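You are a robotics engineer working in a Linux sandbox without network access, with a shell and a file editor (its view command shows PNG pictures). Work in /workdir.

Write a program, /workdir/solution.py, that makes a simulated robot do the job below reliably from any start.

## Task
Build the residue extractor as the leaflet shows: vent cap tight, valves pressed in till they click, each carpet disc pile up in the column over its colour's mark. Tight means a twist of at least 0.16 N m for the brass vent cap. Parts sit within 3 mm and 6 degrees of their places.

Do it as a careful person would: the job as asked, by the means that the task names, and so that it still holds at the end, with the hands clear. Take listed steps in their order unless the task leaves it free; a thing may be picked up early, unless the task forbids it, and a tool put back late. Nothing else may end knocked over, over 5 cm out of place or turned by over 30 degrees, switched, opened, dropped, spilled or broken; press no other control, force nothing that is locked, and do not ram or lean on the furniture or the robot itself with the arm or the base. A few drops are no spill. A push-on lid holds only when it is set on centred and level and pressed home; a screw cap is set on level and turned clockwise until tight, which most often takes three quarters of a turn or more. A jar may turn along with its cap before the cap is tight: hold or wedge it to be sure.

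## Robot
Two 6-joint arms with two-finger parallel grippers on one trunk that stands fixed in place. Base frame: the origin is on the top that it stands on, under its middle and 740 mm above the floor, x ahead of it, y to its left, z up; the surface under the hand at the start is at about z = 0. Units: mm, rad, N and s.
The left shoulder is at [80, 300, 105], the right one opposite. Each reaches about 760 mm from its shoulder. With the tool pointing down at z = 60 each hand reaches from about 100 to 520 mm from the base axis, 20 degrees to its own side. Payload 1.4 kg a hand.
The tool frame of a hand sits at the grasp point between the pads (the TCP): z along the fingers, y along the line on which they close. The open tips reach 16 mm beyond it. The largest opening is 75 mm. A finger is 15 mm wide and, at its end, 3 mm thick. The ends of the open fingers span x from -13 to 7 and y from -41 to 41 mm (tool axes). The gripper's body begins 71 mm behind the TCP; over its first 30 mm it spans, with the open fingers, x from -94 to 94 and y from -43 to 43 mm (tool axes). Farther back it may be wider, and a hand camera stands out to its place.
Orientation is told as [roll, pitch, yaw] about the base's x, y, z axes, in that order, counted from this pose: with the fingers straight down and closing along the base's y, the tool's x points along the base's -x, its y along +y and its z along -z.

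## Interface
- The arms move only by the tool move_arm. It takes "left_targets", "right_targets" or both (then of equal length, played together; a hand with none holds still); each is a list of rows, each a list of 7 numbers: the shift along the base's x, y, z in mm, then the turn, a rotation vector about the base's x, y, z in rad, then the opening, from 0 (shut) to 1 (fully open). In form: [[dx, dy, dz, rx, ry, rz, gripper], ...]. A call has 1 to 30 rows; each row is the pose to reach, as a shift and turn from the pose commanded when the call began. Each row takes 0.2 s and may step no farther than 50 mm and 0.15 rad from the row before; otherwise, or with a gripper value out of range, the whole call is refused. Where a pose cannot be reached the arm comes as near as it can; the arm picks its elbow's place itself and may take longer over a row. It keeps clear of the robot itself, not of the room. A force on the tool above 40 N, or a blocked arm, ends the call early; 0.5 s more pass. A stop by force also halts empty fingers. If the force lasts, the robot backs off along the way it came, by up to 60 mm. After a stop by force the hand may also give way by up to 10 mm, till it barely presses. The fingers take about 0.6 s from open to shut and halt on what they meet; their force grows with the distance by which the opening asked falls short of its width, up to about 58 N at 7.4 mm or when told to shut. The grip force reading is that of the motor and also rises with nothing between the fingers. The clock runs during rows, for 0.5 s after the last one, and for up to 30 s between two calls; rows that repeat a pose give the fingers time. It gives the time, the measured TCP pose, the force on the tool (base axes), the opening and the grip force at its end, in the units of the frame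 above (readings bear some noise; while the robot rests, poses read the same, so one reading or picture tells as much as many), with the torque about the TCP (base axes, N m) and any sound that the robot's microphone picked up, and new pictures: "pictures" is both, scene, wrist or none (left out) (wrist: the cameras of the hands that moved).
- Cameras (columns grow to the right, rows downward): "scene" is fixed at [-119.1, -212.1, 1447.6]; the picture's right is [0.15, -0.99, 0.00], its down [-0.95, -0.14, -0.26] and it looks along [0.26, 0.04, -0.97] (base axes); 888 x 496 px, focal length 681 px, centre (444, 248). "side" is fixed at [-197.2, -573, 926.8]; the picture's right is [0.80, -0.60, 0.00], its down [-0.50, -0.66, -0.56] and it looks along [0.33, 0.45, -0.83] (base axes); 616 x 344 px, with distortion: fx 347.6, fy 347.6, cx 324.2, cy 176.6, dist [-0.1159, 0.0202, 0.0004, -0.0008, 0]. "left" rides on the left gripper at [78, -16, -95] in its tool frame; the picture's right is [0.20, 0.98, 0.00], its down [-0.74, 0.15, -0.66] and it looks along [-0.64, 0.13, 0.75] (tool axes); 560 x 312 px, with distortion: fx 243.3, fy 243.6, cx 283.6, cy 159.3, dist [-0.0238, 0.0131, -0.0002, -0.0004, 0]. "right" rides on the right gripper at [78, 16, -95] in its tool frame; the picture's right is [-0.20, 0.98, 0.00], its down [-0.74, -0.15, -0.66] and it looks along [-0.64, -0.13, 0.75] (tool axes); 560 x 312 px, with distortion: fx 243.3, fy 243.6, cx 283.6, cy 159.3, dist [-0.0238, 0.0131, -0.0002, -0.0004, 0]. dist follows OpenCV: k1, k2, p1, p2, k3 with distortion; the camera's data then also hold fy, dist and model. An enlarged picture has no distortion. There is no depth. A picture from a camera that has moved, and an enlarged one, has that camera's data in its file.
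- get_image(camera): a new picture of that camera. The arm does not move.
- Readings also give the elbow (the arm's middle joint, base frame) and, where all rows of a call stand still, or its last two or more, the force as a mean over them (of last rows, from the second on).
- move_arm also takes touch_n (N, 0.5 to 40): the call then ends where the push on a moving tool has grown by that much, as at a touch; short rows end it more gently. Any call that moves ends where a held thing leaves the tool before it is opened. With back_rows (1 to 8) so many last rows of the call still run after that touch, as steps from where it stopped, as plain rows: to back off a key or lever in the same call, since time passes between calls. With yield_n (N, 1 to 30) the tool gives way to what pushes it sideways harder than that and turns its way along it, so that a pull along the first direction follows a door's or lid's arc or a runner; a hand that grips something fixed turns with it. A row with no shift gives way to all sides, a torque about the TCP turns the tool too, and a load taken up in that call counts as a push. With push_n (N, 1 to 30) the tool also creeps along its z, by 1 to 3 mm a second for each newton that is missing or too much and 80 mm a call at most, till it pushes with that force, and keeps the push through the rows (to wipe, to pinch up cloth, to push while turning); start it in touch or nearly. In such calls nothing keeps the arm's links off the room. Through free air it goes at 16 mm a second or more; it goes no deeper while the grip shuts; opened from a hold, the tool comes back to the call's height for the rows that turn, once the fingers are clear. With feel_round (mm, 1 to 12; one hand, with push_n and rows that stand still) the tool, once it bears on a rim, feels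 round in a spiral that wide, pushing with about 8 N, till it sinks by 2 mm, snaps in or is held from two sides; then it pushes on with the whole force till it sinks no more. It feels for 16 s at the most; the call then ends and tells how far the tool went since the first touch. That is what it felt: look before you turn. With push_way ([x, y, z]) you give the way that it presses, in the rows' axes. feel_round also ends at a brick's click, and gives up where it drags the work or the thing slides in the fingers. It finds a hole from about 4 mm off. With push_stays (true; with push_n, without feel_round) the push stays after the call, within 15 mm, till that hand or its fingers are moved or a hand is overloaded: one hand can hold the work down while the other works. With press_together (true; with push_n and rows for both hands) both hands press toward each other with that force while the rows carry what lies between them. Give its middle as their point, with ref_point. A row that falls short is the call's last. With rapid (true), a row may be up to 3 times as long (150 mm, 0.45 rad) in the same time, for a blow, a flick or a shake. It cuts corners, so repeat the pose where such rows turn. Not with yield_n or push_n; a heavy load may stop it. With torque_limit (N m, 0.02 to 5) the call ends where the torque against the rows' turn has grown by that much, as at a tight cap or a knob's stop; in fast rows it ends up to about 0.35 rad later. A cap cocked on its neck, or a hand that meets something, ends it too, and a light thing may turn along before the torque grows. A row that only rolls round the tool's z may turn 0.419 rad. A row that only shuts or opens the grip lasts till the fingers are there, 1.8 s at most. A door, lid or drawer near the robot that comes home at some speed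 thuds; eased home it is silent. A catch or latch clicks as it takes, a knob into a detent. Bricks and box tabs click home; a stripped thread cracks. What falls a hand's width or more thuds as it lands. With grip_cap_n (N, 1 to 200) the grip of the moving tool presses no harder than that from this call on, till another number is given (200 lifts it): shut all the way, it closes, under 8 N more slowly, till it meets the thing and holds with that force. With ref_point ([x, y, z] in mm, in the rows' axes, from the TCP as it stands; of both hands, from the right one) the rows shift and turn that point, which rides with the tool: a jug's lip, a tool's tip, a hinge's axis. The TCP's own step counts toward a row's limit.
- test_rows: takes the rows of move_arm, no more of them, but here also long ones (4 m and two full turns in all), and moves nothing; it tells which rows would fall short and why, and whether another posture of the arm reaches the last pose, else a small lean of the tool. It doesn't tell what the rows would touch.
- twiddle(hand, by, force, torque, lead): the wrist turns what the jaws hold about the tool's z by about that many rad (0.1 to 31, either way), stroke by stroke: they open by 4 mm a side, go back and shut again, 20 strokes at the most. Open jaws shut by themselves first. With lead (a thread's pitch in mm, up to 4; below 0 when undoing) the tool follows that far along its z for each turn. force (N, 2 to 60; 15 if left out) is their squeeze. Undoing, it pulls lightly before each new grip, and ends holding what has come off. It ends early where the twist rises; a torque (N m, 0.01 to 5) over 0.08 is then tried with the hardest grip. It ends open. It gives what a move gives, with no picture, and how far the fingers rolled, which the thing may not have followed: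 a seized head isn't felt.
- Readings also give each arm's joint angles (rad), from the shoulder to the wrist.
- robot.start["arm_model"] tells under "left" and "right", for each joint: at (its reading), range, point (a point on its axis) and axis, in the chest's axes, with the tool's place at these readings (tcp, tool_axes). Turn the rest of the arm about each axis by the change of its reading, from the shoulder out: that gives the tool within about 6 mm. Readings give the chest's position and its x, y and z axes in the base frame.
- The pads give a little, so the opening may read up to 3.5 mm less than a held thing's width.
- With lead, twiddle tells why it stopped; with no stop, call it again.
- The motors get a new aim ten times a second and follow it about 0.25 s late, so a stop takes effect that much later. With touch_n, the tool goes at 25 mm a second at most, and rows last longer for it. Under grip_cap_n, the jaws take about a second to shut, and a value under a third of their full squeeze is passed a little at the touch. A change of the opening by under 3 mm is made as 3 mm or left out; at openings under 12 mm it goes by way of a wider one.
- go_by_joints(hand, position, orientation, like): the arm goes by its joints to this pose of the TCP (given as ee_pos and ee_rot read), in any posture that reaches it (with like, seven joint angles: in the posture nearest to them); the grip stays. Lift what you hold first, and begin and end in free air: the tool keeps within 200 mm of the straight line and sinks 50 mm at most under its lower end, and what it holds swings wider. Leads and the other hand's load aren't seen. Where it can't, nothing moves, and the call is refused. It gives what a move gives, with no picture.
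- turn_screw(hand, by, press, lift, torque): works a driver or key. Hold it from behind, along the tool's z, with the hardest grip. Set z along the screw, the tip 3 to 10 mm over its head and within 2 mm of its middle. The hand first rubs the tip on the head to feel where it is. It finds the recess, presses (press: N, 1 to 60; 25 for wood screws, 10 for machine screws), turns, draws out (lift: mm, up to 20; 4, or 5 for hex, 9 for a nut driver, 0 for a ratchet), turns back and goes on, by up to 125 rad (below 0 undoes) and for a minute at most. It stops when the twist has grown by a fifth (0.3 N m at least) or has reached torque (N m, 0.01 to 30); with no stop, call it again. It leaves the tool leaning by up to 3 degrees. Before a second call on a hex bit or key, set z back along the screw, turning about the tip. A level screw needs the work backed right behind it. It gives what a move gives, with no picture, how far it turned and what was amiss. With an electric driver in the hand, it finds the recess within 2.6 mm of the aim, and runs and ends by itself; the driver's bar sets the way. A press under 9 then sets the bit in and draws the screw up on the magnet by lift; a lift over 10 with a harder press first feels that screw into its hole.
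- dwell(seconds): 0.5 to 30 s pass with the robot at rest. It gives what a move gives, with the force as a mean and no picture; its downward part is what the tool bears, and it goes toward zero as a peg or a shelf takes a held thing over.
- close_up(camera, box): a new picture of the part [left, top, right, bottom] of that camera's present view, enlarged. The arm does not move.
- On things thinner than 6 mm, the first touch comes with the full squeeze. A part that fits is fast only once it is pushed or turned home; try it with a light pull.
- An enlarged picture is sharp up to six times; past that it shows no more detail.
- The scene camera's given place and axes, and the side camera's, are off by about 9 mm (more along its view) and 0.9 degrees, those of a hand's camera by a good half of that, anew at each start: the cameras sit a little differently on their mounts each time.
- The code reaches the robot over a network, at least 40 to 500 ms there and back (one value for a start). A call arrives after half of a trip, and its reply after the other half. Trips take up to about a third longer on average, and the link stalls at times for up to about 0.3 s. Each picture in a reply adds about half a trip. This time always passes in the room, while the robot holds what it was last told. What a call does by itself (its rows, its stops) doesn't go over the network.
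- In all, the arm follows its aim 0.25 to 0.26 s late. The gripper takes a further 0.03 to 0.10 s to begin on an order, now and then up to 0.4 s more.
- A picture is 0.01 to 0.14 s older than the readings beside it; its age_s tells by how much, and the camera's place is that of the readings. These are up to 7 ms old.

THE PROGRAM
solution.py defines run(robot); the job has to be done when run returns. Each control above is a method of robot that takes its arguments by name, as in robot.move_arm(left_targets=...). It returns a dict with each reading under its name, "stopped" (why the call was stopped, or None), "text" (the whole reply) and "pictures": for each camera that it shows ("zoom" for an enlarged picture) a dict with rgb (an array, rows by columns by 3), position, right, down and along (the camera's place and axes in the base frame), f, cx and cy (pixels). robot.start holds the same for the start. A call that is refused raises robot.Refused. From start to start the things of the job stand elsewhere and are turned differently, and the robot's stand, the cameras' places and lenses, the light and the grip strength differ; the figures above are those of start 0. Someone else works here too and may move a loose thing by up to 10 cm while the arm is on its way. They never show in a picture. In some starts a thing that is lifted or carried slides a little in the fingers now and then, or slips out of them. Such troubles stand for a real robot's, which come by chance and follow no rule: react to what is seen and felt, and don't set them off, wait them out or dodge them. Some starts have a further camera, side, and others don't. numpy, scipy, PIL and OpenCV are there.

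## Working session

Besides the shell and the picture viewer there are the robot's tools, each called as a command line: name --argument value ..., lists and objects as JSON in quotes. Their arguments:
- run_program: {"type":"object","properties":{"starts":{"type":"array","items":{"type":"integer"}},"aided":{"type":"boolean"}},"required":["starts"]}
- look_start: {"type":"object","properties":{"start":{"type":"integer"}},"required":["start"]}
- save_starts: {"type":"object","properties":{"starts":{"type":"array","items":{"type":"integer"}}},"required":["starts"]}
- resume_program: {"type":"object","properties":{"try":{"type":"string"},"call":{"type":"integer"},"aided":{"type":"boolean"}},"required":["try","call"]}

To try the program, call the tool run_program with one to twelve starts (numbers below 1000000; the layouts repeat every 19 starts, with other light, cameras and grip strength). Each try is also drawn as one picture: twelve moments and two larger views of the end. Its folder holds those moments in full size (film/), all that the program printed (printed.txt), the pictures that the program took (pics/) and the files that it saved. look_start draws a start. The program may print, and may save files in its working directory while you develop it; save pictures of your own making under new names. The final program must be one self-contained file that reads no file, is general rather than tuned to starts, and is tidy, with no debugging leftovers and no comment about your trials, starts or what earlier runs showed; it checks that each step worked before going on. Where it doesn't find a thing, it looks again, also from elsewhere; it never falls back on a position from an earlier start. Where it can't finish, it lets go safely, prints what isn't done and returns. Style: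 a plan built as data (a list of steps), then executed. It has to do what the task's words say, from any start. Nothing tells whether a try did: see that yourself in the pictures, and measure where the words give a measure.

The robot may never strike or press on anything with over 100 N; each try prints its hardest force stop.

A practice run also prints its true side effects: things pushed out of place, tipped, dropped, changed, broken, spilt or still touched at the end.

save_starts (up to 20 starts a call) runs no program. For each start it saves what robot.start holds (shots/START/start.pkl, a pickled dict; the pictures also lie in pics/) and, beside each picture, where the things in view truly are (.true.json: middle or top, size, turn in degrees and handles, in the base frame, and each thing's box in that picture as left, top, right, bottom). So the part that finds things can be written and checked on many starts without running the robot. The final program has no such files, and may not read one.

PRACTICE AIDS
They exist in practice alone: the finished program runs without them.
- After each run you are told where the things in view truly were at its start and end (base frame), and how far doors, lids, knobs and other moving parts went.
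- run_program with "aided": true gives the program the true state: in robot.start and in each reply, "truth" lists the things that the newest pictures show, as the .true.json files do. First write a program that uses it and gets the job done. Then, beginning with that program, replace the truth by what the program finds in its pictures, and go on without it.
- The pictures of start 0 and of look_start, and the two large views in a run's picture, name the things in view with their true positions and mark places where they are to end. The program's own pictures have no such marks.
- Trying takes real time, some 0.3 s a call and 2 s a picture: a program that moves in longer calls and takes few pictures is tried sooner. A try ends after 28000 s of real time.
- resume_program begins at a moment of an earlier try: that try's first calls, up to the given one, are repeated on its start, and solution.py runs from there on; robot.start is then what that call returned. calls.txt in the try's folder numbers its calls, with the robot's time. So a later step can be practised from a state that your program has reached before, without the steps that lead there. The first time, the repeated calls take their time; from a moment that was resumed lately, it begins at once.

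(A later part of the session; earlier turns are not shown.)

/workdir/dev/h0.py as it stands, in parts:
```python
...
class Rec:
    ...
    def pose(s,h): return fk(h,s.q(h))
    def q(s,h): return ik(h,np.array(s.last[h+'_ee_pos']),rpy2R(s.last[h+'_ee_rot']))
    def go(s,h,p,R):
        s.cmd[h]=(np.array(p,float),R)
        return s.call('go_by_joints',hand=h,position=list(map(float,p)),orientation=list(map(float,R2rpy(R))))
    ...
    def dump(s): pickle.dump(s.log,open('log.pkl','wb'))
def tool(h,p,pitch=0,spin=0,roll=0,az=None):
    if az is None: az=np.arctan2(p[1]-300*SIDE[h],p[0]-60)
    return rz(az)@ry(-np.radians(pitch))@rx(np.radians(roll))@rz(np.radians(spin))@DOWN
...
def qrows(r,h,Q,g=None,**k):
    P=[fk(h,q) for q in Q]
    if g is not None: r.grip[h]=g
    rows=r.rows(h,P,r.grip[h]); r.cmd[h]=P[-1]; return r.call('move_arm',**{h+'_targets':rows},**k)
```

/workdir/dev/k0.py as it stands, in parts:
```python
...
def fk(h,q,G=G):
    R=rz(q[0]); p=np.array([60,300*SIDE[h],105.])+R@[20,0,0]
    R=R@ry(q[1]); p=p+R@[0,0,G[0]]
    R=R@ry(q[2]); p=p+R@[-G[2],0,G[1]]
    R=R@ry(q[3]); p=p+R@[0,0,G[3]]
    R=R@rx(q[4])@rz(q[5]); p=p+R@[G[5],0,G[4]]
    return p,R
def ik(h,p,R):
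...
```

```bash
cd /workdir; ls; ls dev runs; wc -l dev/*.py; cat dev/k0.py dev/h0.py
```

```text
dev
pics
runs
shots
solution.py
start0
v
dev:
Tc.pkl
__pycache__
ba.py
boxfit.py
h0.py
k0.py
m0.py
st0.pkl
st1.pkl
t1.py
t2.py
t3.py
t4.py
t5.py
t6.py
t7.py
t8.py
u.py
v0.py

runs:
002_start0
003_start0
003_start19
003_start38
004_start0
005_start0
006_start0
007_start0
007_start19
   45 dev/ba.py
   28 dev/boxfit.py
   92 dev/h0.py
   32 dev/k0.py
   40 dev/m0.py
   10 dev/t1.py
   18 dev/t2.py
   27 dev/t3.py
   30 dev/t4.py
   11 dev/t5.py
   16 dev/t6.py
   15 dev/t7.py
    9 dev/t8.py
    9 dev/u.py
  123 dev/v0.py
  505 total
import numpy as np, cv2
from scipy.spatial.transform import Rotation as Rot
def rx(a): c,s=np.cos(a),np.sin(a); return np.array([[1,0,0],[0,c,-s],[0,s,c]])
def ry(a): c,s=np.cos(a),np.sin(a); return np.array([[c,0,s],[0,1,0],[-s,0,c]])
def rz(a): c,s=np.cos(a),np.sin(a); return np.array([[c,-s,0],[s,c,0],[0,0,1]])
DOWN=np.diag([-1.,1,-1])
def rpy2R(r): return rz(r[2])@ry(r[1])@rx(r[0])@DOWN
def R2rpy(R): return Rot.from_matrix(R@DOWN).as_euler('xyz')
SIDE={'left':1,'right':-1}
G=np.array([264.,245,60,74,166.3,44])
def qread(h,j):
    s=-SIDE[h]; return np.array([s*j[0],j[1],j[3],j[4],s*(j[5]-np.pi/2),s*j[6]])
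def fk(h,q,G=G):
    R=rz(q[0]); p=np.array([60,300*SIDE[h],105.])+R@[20,0,0]
    R=R@ry(q[1]); p=p+R@[0,0,G[0]]
    R=R@ry(q[2]); p=p+R@[-G[2],0,G[1]]
    R=R@ry(q[3]); p=p+R@[0,0,G[3]]
    R=R@rx(q[4])@rz(q[5]); p=p+R@[G[5],0,G[4]]
    return p,R
def ik(h,p,R):
    w=p-R@[G[5],0,G[4]]-[60,300*SIDE[h],105.]
    q1=np.arctan2(w[1],w[0]); M=rz(-q1)@R
    q5=np.arcsin(-M[1,2]); th=np.arctan2(M[0,2],M[2,2])%(2*np.pi); q6=np.arctan2(M[1,0],M[1,1])
    r=np.hypot(w[0],w[1])-20-G[3]*np.sin(th); z=w[2]-G[3]*np.cos(th)
    L2=np.hypot(G[1],G[2]); c=(r*r+z*z-G[0]**2-L2**2)/(2*G[0]*L2)
    if abs(c)>1: return None
    e=np.arccos(c); q2=np.arctan2(r,z)-np.arctan2(L2*np.sin(e),G[0]+L2*c); q3=e+np.arctan2(G[2],G[1])
    return np.array([q1,q2,q3,th-q2-q3,q5,q6])
def ok(h,q,m=0.02):
    if q is None: return False
    lo=np.array([-2.583,-1.535,0.035,-1.535,-1.535,-2.059]); hi=np.array([2.583,2.059,3.054,1.535,1.535,2.059])
    return bool(np.all(q>lo+m) and np.all(q<hi-m))
from k0 import *
import pickle,time
class Rec:
    def __init__(s,robot):
        s.robot=robot; s.log=[]; s.last=robot.start; s.cmd={}; s.grip={'left':1,'right':1}; s.keep('start',{},robot.start)
        for h in SIDE: s.cmd[h]=s.pose(h)
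    def keep(s,m,k,r):
        r=dict(r); r['pictures']={c:{**p,'rgb':cv2.imencode('.png',p['rgb'][:,:,::-1])[1]} for c,p in r.get('pictures',{}).items()}
        s.log.append((m,k,r,{h:(p.copy(),R.copy()) for h,(p,R) in s.cmd.items()}))
    def call(s,m,**k):
        r=getattr(s.robot,m)(**k)
        if 'left_ee_pos' in r: s.last=r
        s.keep(m,k,r); return r
    def pose(s,h): return fk(h,s.q(h))
    def q(s,h): return ik(h,np.array(s.last[h+'_ee_pos']),rpy2R(s.last[h+'_ee_rot']))
    def go(s,h,p,R):
        s.cmd[h]=(np.array(p,float),R)
        return s.call('go_by_joints',hand=h,position=list(map(float,p)),orientation=list(map(float,R2rpy(R))))
    def rows(s,h,poses,g):
        p0,R0=s.cmd[h]
        return [[*map(float,p-p0),*map(float,Rot.from_matrix(R@R0.T).as_rotvec()),g] for p,R in poses]
    def line(s,h,p,R=None,g=None,step=40,hold=0,joint=False,**k):
        p0,R0=s.cmd[h]; R=R0 if R is None else R; p=np.array(p,float)
        if g is not None: s.grip[h]=g
        if joint:
            a,b=ik(h,p0,R0),ik(h,p,R)
            for n in range(1,60):
                P=[fk(h,a+(b-a)*i/n) for i in range(n+1)]
                if all(np.linalg.norm(P[i][0]-P[i+1][0])<step and Rot.from_matrix(P[i][1]@P[i+1][1].T).magnitude()<.14 for i in range(n)): break
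            P=P[1:]
        else:
            v=Rot.from_matrix(R@R0.T).as_rotvec(); n=int(max(np.linalg.norm(p-p0)/step,np.linalg.norm(v)/.14))+1
            P=[(p0+(p-p0)*i/n,Rot.from_rotvec(v*i/n).as_matrix()@R0) for i in range(1,n+1)]
        P+=[P[-1]]*hold
        while P:
            rows=s.rows(h,P[:30],s.grip[h]); s.cmd[h]=P[:30][-1]; P=P[30:]
            r=s.call('move_arm',**{h+'_targets':rows},**(k if not P else {}))
            if r['stopped']: print('STOP',r['stopped']); break
        return r
    def dump(s): pickle.dump(s.log,open('log.pkl','wb'))
def tool(h,p,pitch=0,spin=0,roll=0,az=None):
    if az is None: az=np.arctan2(p[1]-300*SIDE[h],p[0]-60)
    return rz(az)@ry(-np.radians(pitch))@rx(np.radians(roll))@rz(np.radians(spin))@DOWN
CAMP={'left':np.array([78,-16,-95.]),'right':np.array([78,16,-95.])}
def _camR(h):
    s=SIDE[h]; r=np.array([.2027*s,.9792,0]); a=np.array([-.643,.1331*s,.7543]); a-=r*(a@r); a/=np.linalg.norm(a); return np.c_[r,np.cross(a,r),a]
CAMR={h:_camR(h) for h in SIDE}
def proj(pic,X):
    R=np.array([pic['right'],pic['down'],pic['along']]); c=(np.asarray(X,float)-pic['position'])@R.T
    return c[...,:2]/c[...,2:]*pic['f']+[pic['cx'],pic['cy']]
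HULL=np.array([[x,y,z] for x,y,z in [(0,41,16),(0,-41,16),(-94,50,-71),(-94,-50,-71),(100,40,-71),(100,-40,-71),(100,0,-110),(-94,0,-170)]])
def look(h,X,dist,rng,az=None,el=None,zmin=95,n=20000,near=None):
    best=None
    for _ in range(n):
        a=rng.uniform(-np.pi,np.pi) if az is None else np.radians(az+rng.uniform(-15,15)); e=np.radians(rng.uniform(25,80) if el is None else el+rng.uniform(-8,8))
        d=-np.array([np.cos(e)*np.cos(a),np.cos(e)*np.sin(a),np.sin(e)]); C=X-d*dist
        v=np.array([rng.uniform(-.6,.6),rng.uniform(-.45,-.25),1]); v=CAMR[h]@v/np.linalg.norm(v)
        R=Rot.from_rotvec(d*rng.uniform(-np.pi,np.pi)).as_matrix()@Rot.align_vectors([d],[v])[0].as_matrix()
        p=C-R@CAMP[h]; q=ik(h,p,R)
        if not ok(h,q,.08): continue
        H=HULL@R.T+p
        if H[:,2].min()<zmin or H[:,0].max()>520 or np.hypot(H[:,0],H[:,1]).min()<130 or np.hypot(H[:,0]-60,H[:,1]-300*SIDE[h]).min()<110: continue
        c=abs(q[4])+abs(q[5])*.5
        if best is None or c<best[0]: best=(c,p,R)
        if c<.6: break
    return best and best[1:]
def zoomat(r,cam,X,rad):
    if cam in SIDE:
        p,R=r.pose(cam); M=R@CAMR[cam]; pic=dict(position=p+R@CAMP[cam],right=M[:,0],down=M[:,1],along=M[:,2],f=243.3,cx=283.6,cy=159.3); W,H=560,312
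    else: pic=r.robot.start['pictures'][cam]; H,W=pic['rgb'].shape[:2]
    u=proj(pic,X); s=rad*pic['f']/((X-pic['position'])@pic['along'])
    b=[max(0,u[0]-s*1.79),max(0,u[1]-s),min(W,u[0]+s*1.79),min(H,u[1]+s)]
    return r.call('close_up',camera=cam,box=[float(x) for x in b])
def safe(r,h,p,R):
    a=ik(h,*r.cmd[h]); b=ik(h,p,R)
    if min((HULL@fk(h,a+(b-a)*t)[1].T+fk(h,a+(b-a)*t)[0])[:,2].min() for t in np.linspace(0,1,10))<92:
        m=(a+b)/2; m=np.array([m[0],-0.05,1.65,1.15,0,m[5]]); r.line(h,*fk(h,m),joint=True)
    return r.line(h,p,R,joint=True,hold=2,pictures='wrist')
def jac(h,q):
    p,R=fk(h,q); J=[]
    for i in range(6):
        d=np.zeros(6); d[i]=1e-5; p2,R2=fk(h,q+d); J.append(np.r_[(p2-p)/1e-2,Rot.from_matrix(R2@R.T).as_rotvec()/1e-5])
    return np.array(J).T
def qfuse(h,r):
    q=qread(h,r[h+'_joint angles']); p,R=fk(h,q); J=jac(h,q)
    A=np.vstack([np.eye(6)/.0006,J[:3]*1000/.1,J[3:]/.0006]); b=np.r_[np.zeros(6),(r[h+'_ee_pos']-p)/.1,Rot.from_matrix(rpy2R(r[h+'_ee_rot'])@R.T).as_rotvec()/.0006]
    return q+np.linalg.lstsq(A,b,rcond=None)[0]
Rec.q=lambda s,h: qfuse(h,s.last)
def qrows(r,h,Q,g=None,**k):
    P=[fk(h,q) for q in Q]
    if g is not None: r.grip[h]=g
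    rows=r.rows(h,P,r.grip[h]); r.cmd[h]=P[-1]; return r.call('move_arm',**{h+'_targets':rows},**k)
```

```bash
cd /workdir; cat dev/u.py dev/v0.py dev/m0.py
```

```text
import pickle,cv2,numpy as np,glob
def load(run):
    L=pickle.load(open(f'/workdir/runs/{run}/log.pkl','rb'))
    return L
def img(p): return cv2.imdecode(p['rgb'],1) if p['rgb'].ndim!=3 else np.ascontiguousarray(p['rgb'][:,:,::-1])
def sheet(ims,n,name='a',w=None):
    if w: ims=[cv2.resize(i,(w,int(round(w*ims[0].shape[0]/ims[0].shape[1]))),interpolation=cv2.INTER_AREA if w<i.shape[1] else cv2.INTER_CUBIC) for i in ims]
    ims=list(ims)+[np.zeros_like(ims[0])]*(-len(ims)%n)
    cv2.imwrite(f'/workdir/v/{name}.png',np.vstack([np.hstack(ims[i:i+n]) for i in range(0,len(ims),n)]))
from h0 import *
from u import *
def frame(R=None,p=(0,0,0)):
    T=np.eye(4); T[:3,3]=p
    if R is not None: T[:3,:3]=R
    return T
def inv(T): return frame(T[:3,:3].T,-T[:3,:3].T@T[:3,3])
def ap(T,X): return np.asarray(X,float)@T[:3,:3].T+T[:3,3]
def ex(x): return frame(cv2.Rodrigues(np.array(x[3:6],float))[0],x[:3])
def lg(T): return np.r_[T[:3,3],Rot.from_matrix(T[:3,:3]).as_rotvec()]
class View:
    def __init__(s,p):
        im=img(p); s.f=p['f']; s.c=np.array([p['cx'],p['cy']])-.5; s.h,s.w=im.shape[:2]
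        if 'dist' in p:
            K=np.array([[s.f,0,s.c[0]],[0,p['fy'],s.c[1]],[0,0,1]]); K2=K.copy(); K2[1,1]=s.f
            m=cv2.initUndistortRectifyMap(K,np.array(p['dist']),None,K2,(s.w,s.h),cv2.CV_32FC1); im=cv2.remap(im,*m,cv2.INTER_CUBIC,borderMode=cv2.BORDER_REPLICATE)
        s.im=im; M=np.c_[p['right'],p['down'],p['along']]; u,_,v=np.linalg.svd(M); s.T0=frame(u@v,p['position'])
        s.g=cv2.GaussianBlur(im.astype(np.float32),(0,0),.8); s.fields={}; s.mask=None
    def px(s,c): return c[...,:2]/c[...,2:]*s.f+s.c
    def field(s,sig):
        if sig not in s.fields:
            g=cv2.GaussianBlur(s.g,(0,0),sig*.6); gx=cv2.Sobel(g,-1,1,0,scale=1/8); gy=cv2.Sobel(g,-1,0,1,scale=1/8)
            a=(gx*gx).mean(2); b=(gy*gy).mean(2); c=(gx*gy).mean(2); n=a+b+(1.5/sig**.5)**2
            s.fields[sig]=cv2.GaussianBlur(np.dstack([(a-b)/n,2*c/n]),(0,0),sig*.5)
        return s.fields[sig]
class Shape:
    def __init__(s): s.segs=[]; s.rings=[]; s.sides=[]; s.boxes=[]; s.tubes=[]
    def loop(s,P): s.segs+=[(P[i-1],P[i]) for i in range(len(P))]; return s
    def rect(s,x0,x1,y0,y1,z): return s.loop([(x0,y0,z),(x1,y0,z),(x1,y1,z),(x0,y1,z)])
    def box(s,x0,x1,y0,y1,z0,z1,solid=True,foot=True):
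        s.rect(x0,x1,y0,y1,z1)
        if foot: s.rect(x0,x1,y0,y1,z0)
        s.segs+=[((x,y,z0),(x,y,z1)) for x in(x0,x1) for y in(y0,y1)]
        if solid: s.boxes.append((x0,x1,y0,y1,z0,z1))
        return s
    def lathe(s,prof,rings,at=(0,0),bore=0,solid=True):
        for (r0,z0),(r1,z1) in zip(prof,prof[1:]):
            if z1>z0+1e-6:
                s.sides.append((*at,r0,z0,r1,z1))
                if solid: s.tubes.append((*at,r0,z0,r1,z1,bore))
        s.rings+=[(*at,r,z) for r,z in rings]; return s
    def hides(s,X,C):
        d=C-X; d/=np.linalg.norm(d,axis=1,keepdims=True); hid=np.zeros(len(X),bool); m=.25
        for b in s.boxes:
            lo=(np.array(b[0::2])+m-X)/(d+1e-12); hi=(np.array(b[1::2])-m-X)/(d+1e-12)
            hid|=np.maximum(np.minimum(lo,hi).max(1),0)<np.maximum(lo,hi).min(1)
        if s.tubes:
            P=X[:,None]+d[:,None]*STEPS[:,None]
            for x,y,r0,z0,r1,z1,ri in s.tubes:
                r=np.hypot(P[...,0]-x,P[...,1]-y); z=P[...,2]
                hid|=((z>z0+.02)&(z<z1-.02)&(r<r0+(r1-r0)*(z-z0)/(z1-z0)-.08)&(r>=ri*1.02)).any(1)
        return hid
    def edges(s,C,step,like=None):
        X=[];T=[];cnt=[];E=[]; k=iter(like) if like else None
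        def num(l): n=next(k) if k else max(2,int(l/step)); cnt.append(n); return (np.arange(n)[:,None]+.5)/n
        def seg(a,b):
            a=np.array(a,float);b=np.array(b,float); t=num(np.linalg.norm(b-a)); X.append(a+(b-a)*t); T.append((b-a)/np.linalg.norm(b-a)+0*t)
        for a,b in s.segs: seg(a,b)
        for x,y,r,z in s.rings:
            t=num(2*np.pi*r)[:,0]*2*np.pi; X.append(np.c_[x+r*np.cos(t),y+r*np.sin(t),z+0*t]); T.append(np.c_[-np.sin(t),np.cos(t),0*t])
        for x,y,r0,z0,r1,z1 in s.sides:
            c=(r0-(r1-r0)/(z1-z0)*(z0-C[2]))/max(np.hypot(C[0]-x,C[1]-y),1e-6)
            if abs(c)<.98:
                for sg in(-1,1):
                    a=np.arctan2(C[1]-y,C[0]-x)+sg*np.arccos(c); seg((x+r0*np.cos(a),y+r0*np.sin(a),z0),(x+r1*np.cos(a),y+r1*np.sin(a),z1))
        return np.vstack(X),np.vstack(T),cnt
STEPS=np.cumsum(np.linspace(.4,4,36))
def samples(v,shape,T,px=5,others=()):
    C=inv(T)[:3,3]; step=max(px*max(T[2,3],60)/v.f,.5)
    X,D,cnt=shape.edges(C,step); c=ap(T,X); ok=(c[:,2]>20); c[~ok,2]=20
    u=v.px(c); t=v.px(c+D@T[:3,:3].T*step)-u; l=np.linalg.norm(t,axis=1)+1e-9
    ok&=(u>3).all(1)&(u<[v.w-4,v.h-4]).all(1)&(l>.25*px)
    i=np.flatnonzero(ok); ok[i]&=~shape.hides(X[i],C)
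    for sh,To in others:
        i=np.flatnonzero(ok); ok[i]&=~sh.hides(ap(inv(To),c[i]),inv(To)[:3,3])
    if v.mask is not None: i=np.flatnonzero(ok); ok[i]&=v.mask[u[i,1].astype(int),u[i,0].astype(int)]==0
    return X[ok],u[ok],(np.c_[t[:,1],-t[:,0]]/l[:,None])[ok],(cnt,ok,C,step)
def peaks(v,u,n,L):
    k=np.arange(-L-2,L+3,dtype=np.float32); t=np.c_[-n[:,1],n[:,0]]; P=0
    for o in(-1.5,0,1.5):
        m=((u+t*o)[:,None]+n[:,None]*k[:,None]).astype(np.float32); P=P+cv2.remap(v.g,m,None,cv2.INTER_LINEAR,borderMode=cv2.BORDER_REPLICATE)/3
    G=np.sqrt(((P[:,2:]-P[:,:-2])**2).mean(2))/2; a,b,c=G[:,:-2],G[:,1:-1],G[:,2:]
    F=cv2.remap(v.field(1),(u[:,None]+n[:,None]*k[2:-2,None]).astype(np.float32),None,cv2.INTER_LINEAR)
    al=(F[...,0]*(n[:,0]**2-n[:,1]**2)[:,None]+F[...,1]*(2*n[:,0]*n[:,1])[:,None])/(np.linalg.norm(F,axis=2)+1e-6)
    W=((b>=a)&(b>c))*b*b/(b*b+2.**2)*np.clip(al*2-1,0,1)*(1+.15*np.log1p(b))
    return k[2:-2]+np.clip(.5*(a-c)/(a-2*b+c-1e-6),-.5,.5),W
def match(off,W,at,sig):
    w=W*np.exp(-.5*((off-at[:,None])/sig)**2); w2=w**3
    return (w2*off).sum(1)/(w2.sum(1)+1e-12),np.minimum(w.max(1),1)
def shift_search(v,u,n,R,sig=2):
    F=v.field(sig); R=int(R); F=cv2.copyMakeBorder(F,R,R,R,R,cv2.BORDER_CONSTANT); S=np.zeros((2*R+1,2*R+1),np.float32)
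    for (x,y),a,b in zip(np.round(u).astype(int),n[:,0]**2-n[:,1]**2,2*n[:,0]*n[:,1]): S+=F[y:y+2*R+1,x:x+2*R+1]@np.float32([a,b])
    S/=len(u); y,x=np.unravel_index(S.argmax(),S.shape); return np.array([x-R,y-R]),S.max()
def draw(v,items,scale=1,col=(0,0,255)):
    im=cv2.resize(v.im,None,fx=scale,fy=scale,interpolation=cv2.INTER_CUBIC)
    for sh,T in items:
        for p in samples(v,sh,T,4)[1]: cv2.circle(im,tuple(np.round(((p+.5)*scale-.5)*16).astype(int)),8,col,-1,cv2.LINE_AA,4)
    return im
def campose_fit(v,objs,Tc,R=40,sigs=(8,6,4,3,2,1.5,1,1),prior=(8,.04)):
    """objs: (shape, world pose). Refines the camera pose Tc."""
    T0=Tc
    def allsamp(Tc):
        S=[(ap(To,s[0]),s[1],s[2]) for sh,To in objs for s in [samples(v,sh,inv(Tc)@To)]]
        return [np.vstack(a) for a in zip(*S)]
    X,u,n=allsamp(Tc)
    if len(X)<20: return Tc,0,None
    if R:
        best=None
        for a in (-.06,-.03,0,.03,.06):
            T=Tc@ex([0,0,0,0,0,a]); X,u,n=allsamp(T); k=max(1,len(u)//300); d,s=shift_search(v,u[::k],n[::k],R,3)
            if best is None or s>best[0]: best=(s,T,d,u.mean(0))
        s,T,d,m=best; r=lambda p:np.r_[(p-v.c)/v.f,1]
        Tc=T@frame(Rot.align_vectors([r(m)],[r(m+d)])[0].as_matrix())
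    for sig in sigs:
        X,u,n=allsamp(Tc)
        if len(X)<20: return Tc,0,None
        off,W=peaks(v,u,n,int(sig*2.5)+1)
        for it in range(3):
            c=ap(inv(Tc),X); at=((v.px(c)-u)*n).sum(1); tg,w=match(off,W,at,sig)
            g=v.f/c[:,2:]*np.c_[n,-(n*c[:,:2]).sum(1)/c[:,2]]; J=-np.c_[g,np.cross(c,g)]
            P=np.diag(1/np.repeat(prior,3)**2.); H=(J.T*w)@J/sig**2/4
            Tc=Tc@ex(np.linalg.solve(H+P,(J.T*w)@(tg-at)/sig**2/4-P@lg(inv(T0)@Tc)))
    return Tc,w.mean(),H
from v0 import *
PORTS=(-60,-20,20,60)
P=dict(v_rs=3.5,v_z1=13,v_r1=9,v_z2=20.5,v_r2=9.4,v_h=34,v_ri=4.5,
 c_rs=3.5,c_z1=13,c_z1b=15,c_r=9,c_b0=18,c_b1=36,c_z2=45,c_z3=53,c_R=14.5,c_z4=57,c_h=67,c_ri=12,
 l_a=96,l_b=37,l_z0=8,l_z1=16,l_ba=80,l_bb=12,l_z2=30,l_pr=7,l_pi=4.5,l_h=41,l_p=40,
 r_a=89,r_b=30,r_t=4,r_r=15,r_ri=12,r_z=22,r_ha=2.5,r_hb=15,r_h=62,r_p=40,
 b_x0=-100,b_x1=170,b_y0=-65,b_y1=42,b_t=12,t_a=96,t_b=37,t_h=85,t_w=6,m_y=-51,m_a=13,m_b=9,m_p=40,
 g_x0=97,g_x1=158,g_y0=-21,g_y1=21,g_h=48,s_x=142,s_y=0,s_r=6.5,s_z=76,s_r2=4,s_h=86,
 k_r=13,k_z=11,k_r2=12.5,k_h=14,i_r=11,i_h=56,i_b0=36,i_b1=45,i_ri=9,d_r=10.5,d_t=3,d_h=13,
 p_a=100,p_b=45,p_t=8,p_px=50,p_py=25,p_r=8,p_ri=4,p_h=18)
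import os,json
if os.path.exists('/workdir/dev/dims.json'): P.update(json.load(open('/workdir/dev/dims.json')))
def make(name,P=P):
    p=type('p',(),P); s=Shape()
    if name=='valve': s.lathe([(p.v_rs,2),(p.v_rs,p.v_z1),(p.v_r1,p.v_z1),(p.v_r1,p.v_z2),(p.v_r2,p.v_z2),(p.v_r2,p.v_h)],[(p.v_rs-1.2,0),(p.v_r1,p.v_z1),(p.v_r2,p.v_z2),(p.v_r2,p.v_h),(p.v_ri,p.v_h)])
    if name=='column': s.lathe([(p.c_rs,2),(p.c_rs,p.c_z1),(p.c_r,p.c_z1b),(p.c_r,p.c_z2),(p.c_R,p.c_z3),(p.c_R,p.c_h)],[(p.c_r,p.c_z1b),(p.c_r,p.c_b0),(p.c_r,p.c_b1),(p.c_R,p.c_z4),(p.c_R,p.c_h),(p.c_ri,p.c_h)])
    if name=='lid':
        s.box(-p.l_a,p.l_a,-p.l_b,p.l_b,p.l_z0,p.l_z1).box(-p.l_ba,p.l_ba,-p.l_bb,p.l_bb,p.l_z1,p.l_z2)
        for i in(-1.5,-.5,.5,1.5): s.lathe([(p.l_pr,p.l_z2),(p.l_pr,p.l_h)],[(p.l_pr,p.l_z2),(p.l_pr,p.l_h),(p.l_pi,p.l_h)],(i*p.l_p,0))
    if name=='rack':
        s.box(-p.r_a,p.r_a,-p.r_b,p.r_b,0,p.r_t).box(-p.r_ha,p.r_ha,-p.r_hb,p.r_hb,p.r_t,p.r_h,foot=False)
        for i in(-1.5,-.5,.5,1.5): s.lathe([(p.r_r,p.r_t),(p.r_r,p.r_z)],[(p.r_r,p.r_t),(p.r_r,p.r_z),(p.r_ri,p.r_z)],(i*p.r_p,0))
    if name=='base':
        s.box(p.b_x0,p.b_x1,p.b_y0,p.b_y1,0,p.b_t).box(-p.t_a,p.t_a,-p.t_b,p.t_b,p.b_t,p.t_h,solid=False).rect(-p.t_a+p.t_w,p.t_a-p.t_w,-p.t_b+p.t_w,p.t_b-p.t_w,p.t_h)
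        for i in(-1.5,-.5,.5,1.5): s.rect(i*p.m_p-p.m_a,i*p.m_p+p.m_a,p.m_y-p.m_b,p.m_y+p.m_b,p.b_t)
        s.box(p.g_x0,p.g_x1,p.g_y0,p.g_y1,p.b_t,p.g_h,foot=False)
        s.lathe([(p.s_r,p.g_h),(p.s_r,p.s_z),(p.s_r2,p.s_z),(p.s_r2,p.s_h)],[(p.s_r2-.5,p.s_h)],(p.s_x,p.s_y))
    if name=='cap': s.lathe([(p.k_r,0),(p.k_r,p.k_z),(p.k_r2,p.k_z),(p.k_r2,p.k_h)],[(p.k_r,0),(p.k_r,p.k_z),(p.k_r2,p.k_h)])
    if name=='vial': s.lathe([(p.i_r,0),(p.i_r,p.i_h)],[(p.i_r,0),(p.i_r,p.i_b0),(p.i_r,p.i_b1),(p.i_r,p.i_h),(p.i_ri,p.i_h)],solid=False)
    if name=='disc': s.lathe([(p.d_r,0),(p.d_r,p.d_t),(9.6,p.d_t),(9.6,p.d_h)],[(p.d_r,0),(p.d_r,p.d_t),(9.6,p.d_h-.5)])
    if name=='plate':
        s.box(-p.p_a,p.p_a,-p.p_b,p.p_b,0,p.p_t)
        for i in(-1.5,-.5,.5,1.5):
            for j in(-1,1): s.lathe([(p.p_r,p.p_t),(p.p_r,p.p_h)],[(p.p_r,p.p_h),(p.p_ri,p.p_h)],(i*p.p_px,j*p.p_py))
    return s
def truthpose(t):
    n=t['name'].split()[-1]; c=np.array(t['centre']); R=rz(np.radians(t['yaw']))
    if n=='valve': R=R@ry(np.radians(t['tilt']))
    elif t['tilt']: return None
    return n,frame(R,c-R@[0,0,t['size'][2]/2])
```

View /workdir/start0/pics/000_scene.png

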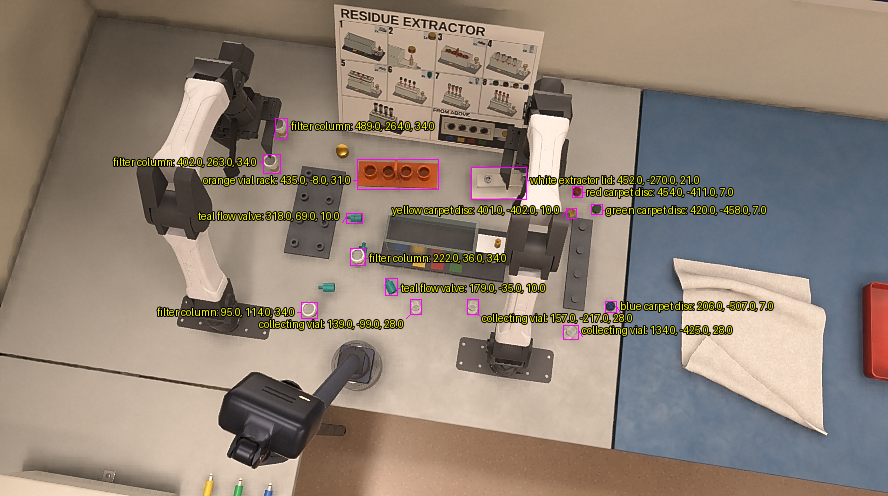

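```bash
cd /workdir; cat dev/ba.py solution.py dev/t8.py; cat shots/0/pics/*scene.true.json | head -c 3000; ls v
```

```text
from m0 import *
import m0,sys
PRE={'valve':'v_','column':'c_','lid':'l_','rack':'r_','base':('b_','t_','m_','g_','s_'),'cap':'k_','vial':'i_','disc':'d_','plate':'p_'}
FIX=dict(l_a=.2,l_b=.2,l_h=.3,r_a=.2,r_b=.2,r_h=.3,l_p=.02,r_p=.02,m_p=.02,c_h=.3,c_R=.15,i_r=.15,i_h=.3,v_h=.3,d_r=.2,d_h=.3,v_r2=.15)
def ba(views,cams,objs,sigs,dimsig=2,verbose=True):
    """views: (View, cam index); cams: [T,T0,sigma6]; objs: [name,T,T0,sigma6]"""
    keys=list(P); P0=dict(P); nc=len(cams); no=len(objs); N=6*nc+6*no+len(keys); io=6*nc; ik_=io+6*no
    for sig in sigs:
        H=np.zeros((N,N)); b=np.zeros(N); shapes={n:make(n) for n in PRE}; sc={}
        dsh={n:[(k,make(n,{**P,k:P[k]+.01})) for k in keys if k.startswith(PRE[n])] for n in PRE} if dimsig else None
        for vi,(v,ci) in enumerate(views):
            Ti=inv(cams[ci][0]); rel=[(shapes[o[0]],Ti@o[1]) for o in objs]
            for oi,(n,To,_,_) in enumerate(objs):
                T=Ti@To
                if T[2,3]<30: continue
                u0=v.px(T[:3,3]); m=(130 if n in('lid','rack','base','plate') else 50)*v.f/T[2,3]*1.5
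                if (u0<-m).any() or (u0>[v.w+m,v.h+m]).any(): continue
                X,u,nn,(cnt,ok,C,step)=samples(v,shapes[n],T,6)
                if len(X)<12: continue
                s=sig*(max(1,v.f/T[2,3]/3) if sig>1.2 else 1)
                off,W=peaks(v,u,nn,int(s*2.5)+1); tg,w=match(off,W,np.zeros(len(u)),s); sc.setdefault(vi,[]).append(w)
                c=ap(T,X); g=v.f/c[:,2:]*np.c_[nn,-(nn*c[:,:2]).sum(1)/c[:,2]]; go=g@T[:3,:3]
                J=[-np.c_[g,np.cross(c,g)],np.c_[go,np.cross(X,go)]]; idx=list(range(6*ci,6*ci+6))+list(range(io+6*oi,io+6*oi+6))
                if dimsig:
                    for k,sh in dsh[n]:
                        try: X2=sh.edges(C,step,cnt)[0][ok]
                        except Exception: continue
                        J.append((((X2-X)/.01)*go).sum(1,keepdims=True)); idx.append(ik_+keys.index(k))
                J=np.hstack(J); w=w/s**2/4; H[np.ix_(idx,idx)]+=(J.T*w)@J; b[idx]+=(J.T*w)@tg
        for i,(T,T0,s) in enumerate(cams+[o[1:] for o in objs]):
            j=np.arange(6*i,6*i+6); w=1/np.array(s)**2; H[j,j]+=w; b[j]-=w*lg(inv(T0)@T)
        for i,k in enumerate(keys): w=1/FIX.get(k,dimsig or 1)**2; H[ik_+i,ik_+i]+=w; b[ik_+i]-=w*(P[k]-P0[k])
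        x=np.linalg.solve(H,b)
        for i,c in enumerate(cams): c[0]=c[0]@ex(x[6*i:6*i+6])
        for i,o in enumerate(objs): o[1]=o[1]@ex(x[io+6*i:io+6*i+6])
        for i,k in enumerate(keys): P[k]+=x[ik_+i]
        if verbose: print(sig,round(np.mean(np.concatenate(sum(sc.values(),[]))),3),end='; ',flush=True)
    return {k:np.concatenate(a).mean() for k,a in sc.items()},np.linalg.inv(H)
def fingermask(h):
    m=np.zeros((312,560),np.uint8)
    pl={'right':[(85,312),(88,285),(120,235),(200,130),(222,130),(232,258),(275,258),(280,276),(385,262),(368,200),(340,105),(352,103),(400,160),(450,190),(488,228),(445,275),(455,312)],
        'left':[(0,250),(100,190),(190,105),(203,108),(200,170),(172,260),(168,312),(265,312),(268,288),(326,288),(330,200),(340,130),(352,130),(440,235),(480,312),(0,312)]}[h]
    cv2.fillPoly(m,[np.array(pl)],1); return cv2.dilate(m,np.ones((9,9)))
def handview(h,p):
    v=View(p); k=v.f/243.3; v.mask=cv2.warpAffine(fingermask(h),np.array([[k,0,v.c[0]-283.1*k],[0,k,v.c[1]-158.8*k]]),(v.w,v.h),flags=0); return v
import sys,os,time; sys.path.insert(0,'/workdir/dev')
from h0 import *
np.set_printoptions(suppress=True,linewidth=200,precision=1)
def run(robot):
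    r=Rec(robot); rng=np.random.default_rng(0); h='right'; D=[]
    try:
        p=np.array([330,-180,170]); R=tool(h,p,30); r.go(h,p,R); q0=ik(h,*r.cmd[h]); w=np.array([.007,.019,.019,.02,.018,.013])
        qrows(r,h,[r.q(h)])
        for t in range(140):
            m='ABCDE'[t%5]; q=r.q(h); d=rng.normal(0,1,6)*rng.choice([.003,.008,.02]); d-=(q-q0)*.2; qt=q+d; s=np.sign(d)*(abs(d)>.0007)
            if m=='A': Q=[qt+w*s]*3+[qt]
            if m=='B': Q=[qt+w*s*a for a in (0,1.6,-1.45,1.3,-1.15,1.0,-.85,0)]
            if m=='C': Q=[qt-(w*1.3+.008)*s]*2+[qt+w*s*.2,qt+w*s,qt+w*s,qt]
            if m=='D': Q=[qt+w*s]*1+[qt]
            if m=='E': Q=[qt+w*s*a for a in (0,1.7,-1.5,1.3,-1.2,1.1,-1,.9,-.8,.7,-.6,.5,-.3,0)]
            qrows(r,h,Q); D.append((m,d,r.q(h)-qt,r.pose(h)[0]-fk(h,qt)[0]))
    finally: pickle.dump(D,open('D.pkl','wb'))
import pickle,numpy as np,sys
np.set_printoptions(suppress=True,linewidth=200,precision=1)
for run in sys.argv[1:]:
  D=pickle.load(open(f'../runs/{run}/D.pkl','rb'))
  for m in sorted({d[0] for d in D}):
    d,e,p=[np.array([x[i] for x in D if x[0]==m]) for i in (1,2,3)]; s=np.sign(d)
    print(run,m,'pos rms',np.sqrt((p**2).mean(0)),'bias',e.mean(0)*1000)
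    for lo,hi in((.0007,.004),(.004,.012),(.012,1)):
        k=(abs(d)>lo)&(abs(d)<=hi); E=np.where(k,e*s,np.nan)*1000; print('      ',lo,np.nanmean(E,0),np.nanstd(E,0))
{"time_s": 0.0, "things": [{"name": "orange vial rack", "centre": [435.0, -8.0, 31.0], "size": [178.0, 60.0, 62.0], "yaw": -83.0, "tilt": 0, "foot_top_z": [0.0, 62.0], "box": [357, 159, 438, 189]}, {"name": "white extractor lid", "centre": [452.0, -270.0, 21.0], "size": [192.0, 74.0, 41.0], "yaw": -80.0, "tilt": 0, "foot_top_z": [0.0, 41.0], "box": [471, 167, 526, 199]}, {"name": "collecting vial", "centre": [157.0, -217.0, 28.0], "size": [22.0, 22.0, 56.0], "yaw": -144.0, "tilt": 0, "foot_top_z": [0.0, 56.0], "box": [467, 299, 478, 314]}, {"name": "filter column", "centre": [489.0, 264.0, 34.0], "size": [29.0, 29.0, 67.0], "yaw": -159.0, "tilt": 0, "foot_top_z": [0.0, 67.0], "box": [275, 118, 287, 138]}, {"name": "blue carpet disc", "centre": [206.0, -507.0, 7.0], "size": [21.0, 21.0, 13.0], "yaw": -50.0, "tilt": 0, "foot_top_z": [0.0, 13.0], "box": [605, 301, 616, 312]}, {"name": "collecting vial", "centre": [134.0, -425.0, 28.0], "size": [22.0, 22.0, 56.0], "yaw": 143.0, "tilt": 0, "foot_top_z": [0.0, 56.0], "box": [563, 325, 578, 339]}, {"name": "filter column", "centre": [402.0, 263.0, 34.0], "size": [29.0, 29.0, 67.0], "yaw": 126.0, "tilt": 0, "foot_top_z": [0.0, 67.0], "box": [263, 154, 280, 173]}, {"name": "yellow carpet disc", "centre": [401.0, -402.0, 10.0], "size": [21.0, 21.0, 13.0], "yaw": -180.0, "tilt": 27, "foot_top_z": [-2.0, 22.0], "box": [566, 208, 576, 218]}, {"name": "collecting vial", "centre": [139.0, -99.0, 28.0], "size": [22.0, 22.0, 56.0], "yaw": 180.0, "tilt": 0, "foot_top_z": [0.0, 56.0], "box": [410, 299, 421, 314]}, {"name": "filter column", "centre": [222.0, 36.0, 34.0], "size":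 [29.0, 29.0, 67.0], "yaw": -166.0, "tilt": 0, "foot_top_z": [0.0, 67.0], "box": [350, 248, 365, 265]}, {"name": "red carpet disc", "centre": [454.0, -411.0, 7.0], "size": [21.0, 21.0, 13.0], "yaw": -65.0, "tilt": 0, "foot_top_z": [0.0, 13.0], "box": [572, 186, 582, 197]}, {"name": "collecting vial", "centre": [244.0, -337.0, 28.0], "size": [22.0, 22.0, 56.0], "yaw": -111.0, "tilt": 0, "foot_top_z": [0.0, 56.0]}, {"name": "filter column", "centre": [95.0, 114.0, 34.0], "size": [29.0, 29.0, 67.0], "yaw": 6.0, "tilt": 0, "foot_top_z": [0.0, 67.0], "box": [301, 302, 317, 318]}, {"name": "green carpet disc", "centre": [420.0, -458.0, 7.0], "size": [21.0, 21.0, 13.0], "yaw": 37.0, "tilt": 0, "foot_top_z": [0.0, 13.0], "box": [591, 204, 602, 214]}, {"name": "teal flow valve", "centre": [179.0, -35.0, 10.0], "size": [19.0, 19.0, 34.0], "yaw": -144.0, "tilt": 90, "foot_top_z": [0.0, 19.0], "box": [385, 278, 397, 295]}, {"name": "teal flow valve", "centre": [318.0, 69.0, 10.0], "size": [19.0, 19.0, 34.0], "yaw": -85.0, "tilt": 90, "foot_top_z": [0.0, 19.0], "box": [346, 213, 362, 223]}]}a.png
b.png
m0.png
m1.png
m2.png
s0.png
s1.png
s10.png
s11.png
s12.png
s13.png
s14.png
s15.png
s16.png
s17.png
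s18.png
s2.png
s3.png
s4.png
s5.png
s6.png
s7.png
s8.png
s9.png
```

```bash
cd /workdir; cat > solution.py <<'E'
import sys,os,time; sys.path.insert(0,'/workdir/dev')
from h0 import *
np.set_printoptions(suppress=True,linewidth=200,precision=1)
def run(robot):
    r=Rec(robot); rng=np.random.default_rng(0); h='right'; D=[]
    try:
        p=np.array([330,-180,170]); R=tool(h,p,30); r.go(h,p,R); q0=ik(h,*r.cmd[h]); w=np.array([.007,.019,.019,.02,.018,.013])
        qrows(r,h,[r.q(h)])
        for t in range(120):
            m='ABCDE'[t%5]; q=r.q(h); d=rng.normal(0,1,6)*rng.choice([.003,.008,.02]); d-=(q-q0)*.2; qt=q+d; s=np.sign(d)*(abs(d)>.0007); z=np.array([1,1,-1,1,1,1])
            if m=='A': Q=[qt+w*s]*3+[qt]
            if m=='B': Q=[qt+w*z*a for a in (0,1.6,-1.45,1.3,-1.15,1.0,-.85,0)]
            if m=='C': Q=[qt-(w*1.3+.008)*s]*2+[qt+w*s*.2,qt+w*s,qt+w*s,qt]
            if m=='D': Q=[qt+w*s]*1+[qt]
            if m=='E': Q=[qt+w*z*a for a in (0,2,-1.8,1.6,-1.4,1.3,-1.2,1.1,-1,.9,-.8,.7,-.5,0)]
            qrows(r,h,Q,rapid=m in 'BCE'); D.append((m,d,r.q(h)-qt,r.pose(h)[0]-fk(h,qt)[0],r.last['time_s']))
    finally: pickle.dump(D,open('D.pkl','wb'))
E
```

```text
(no output)
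```

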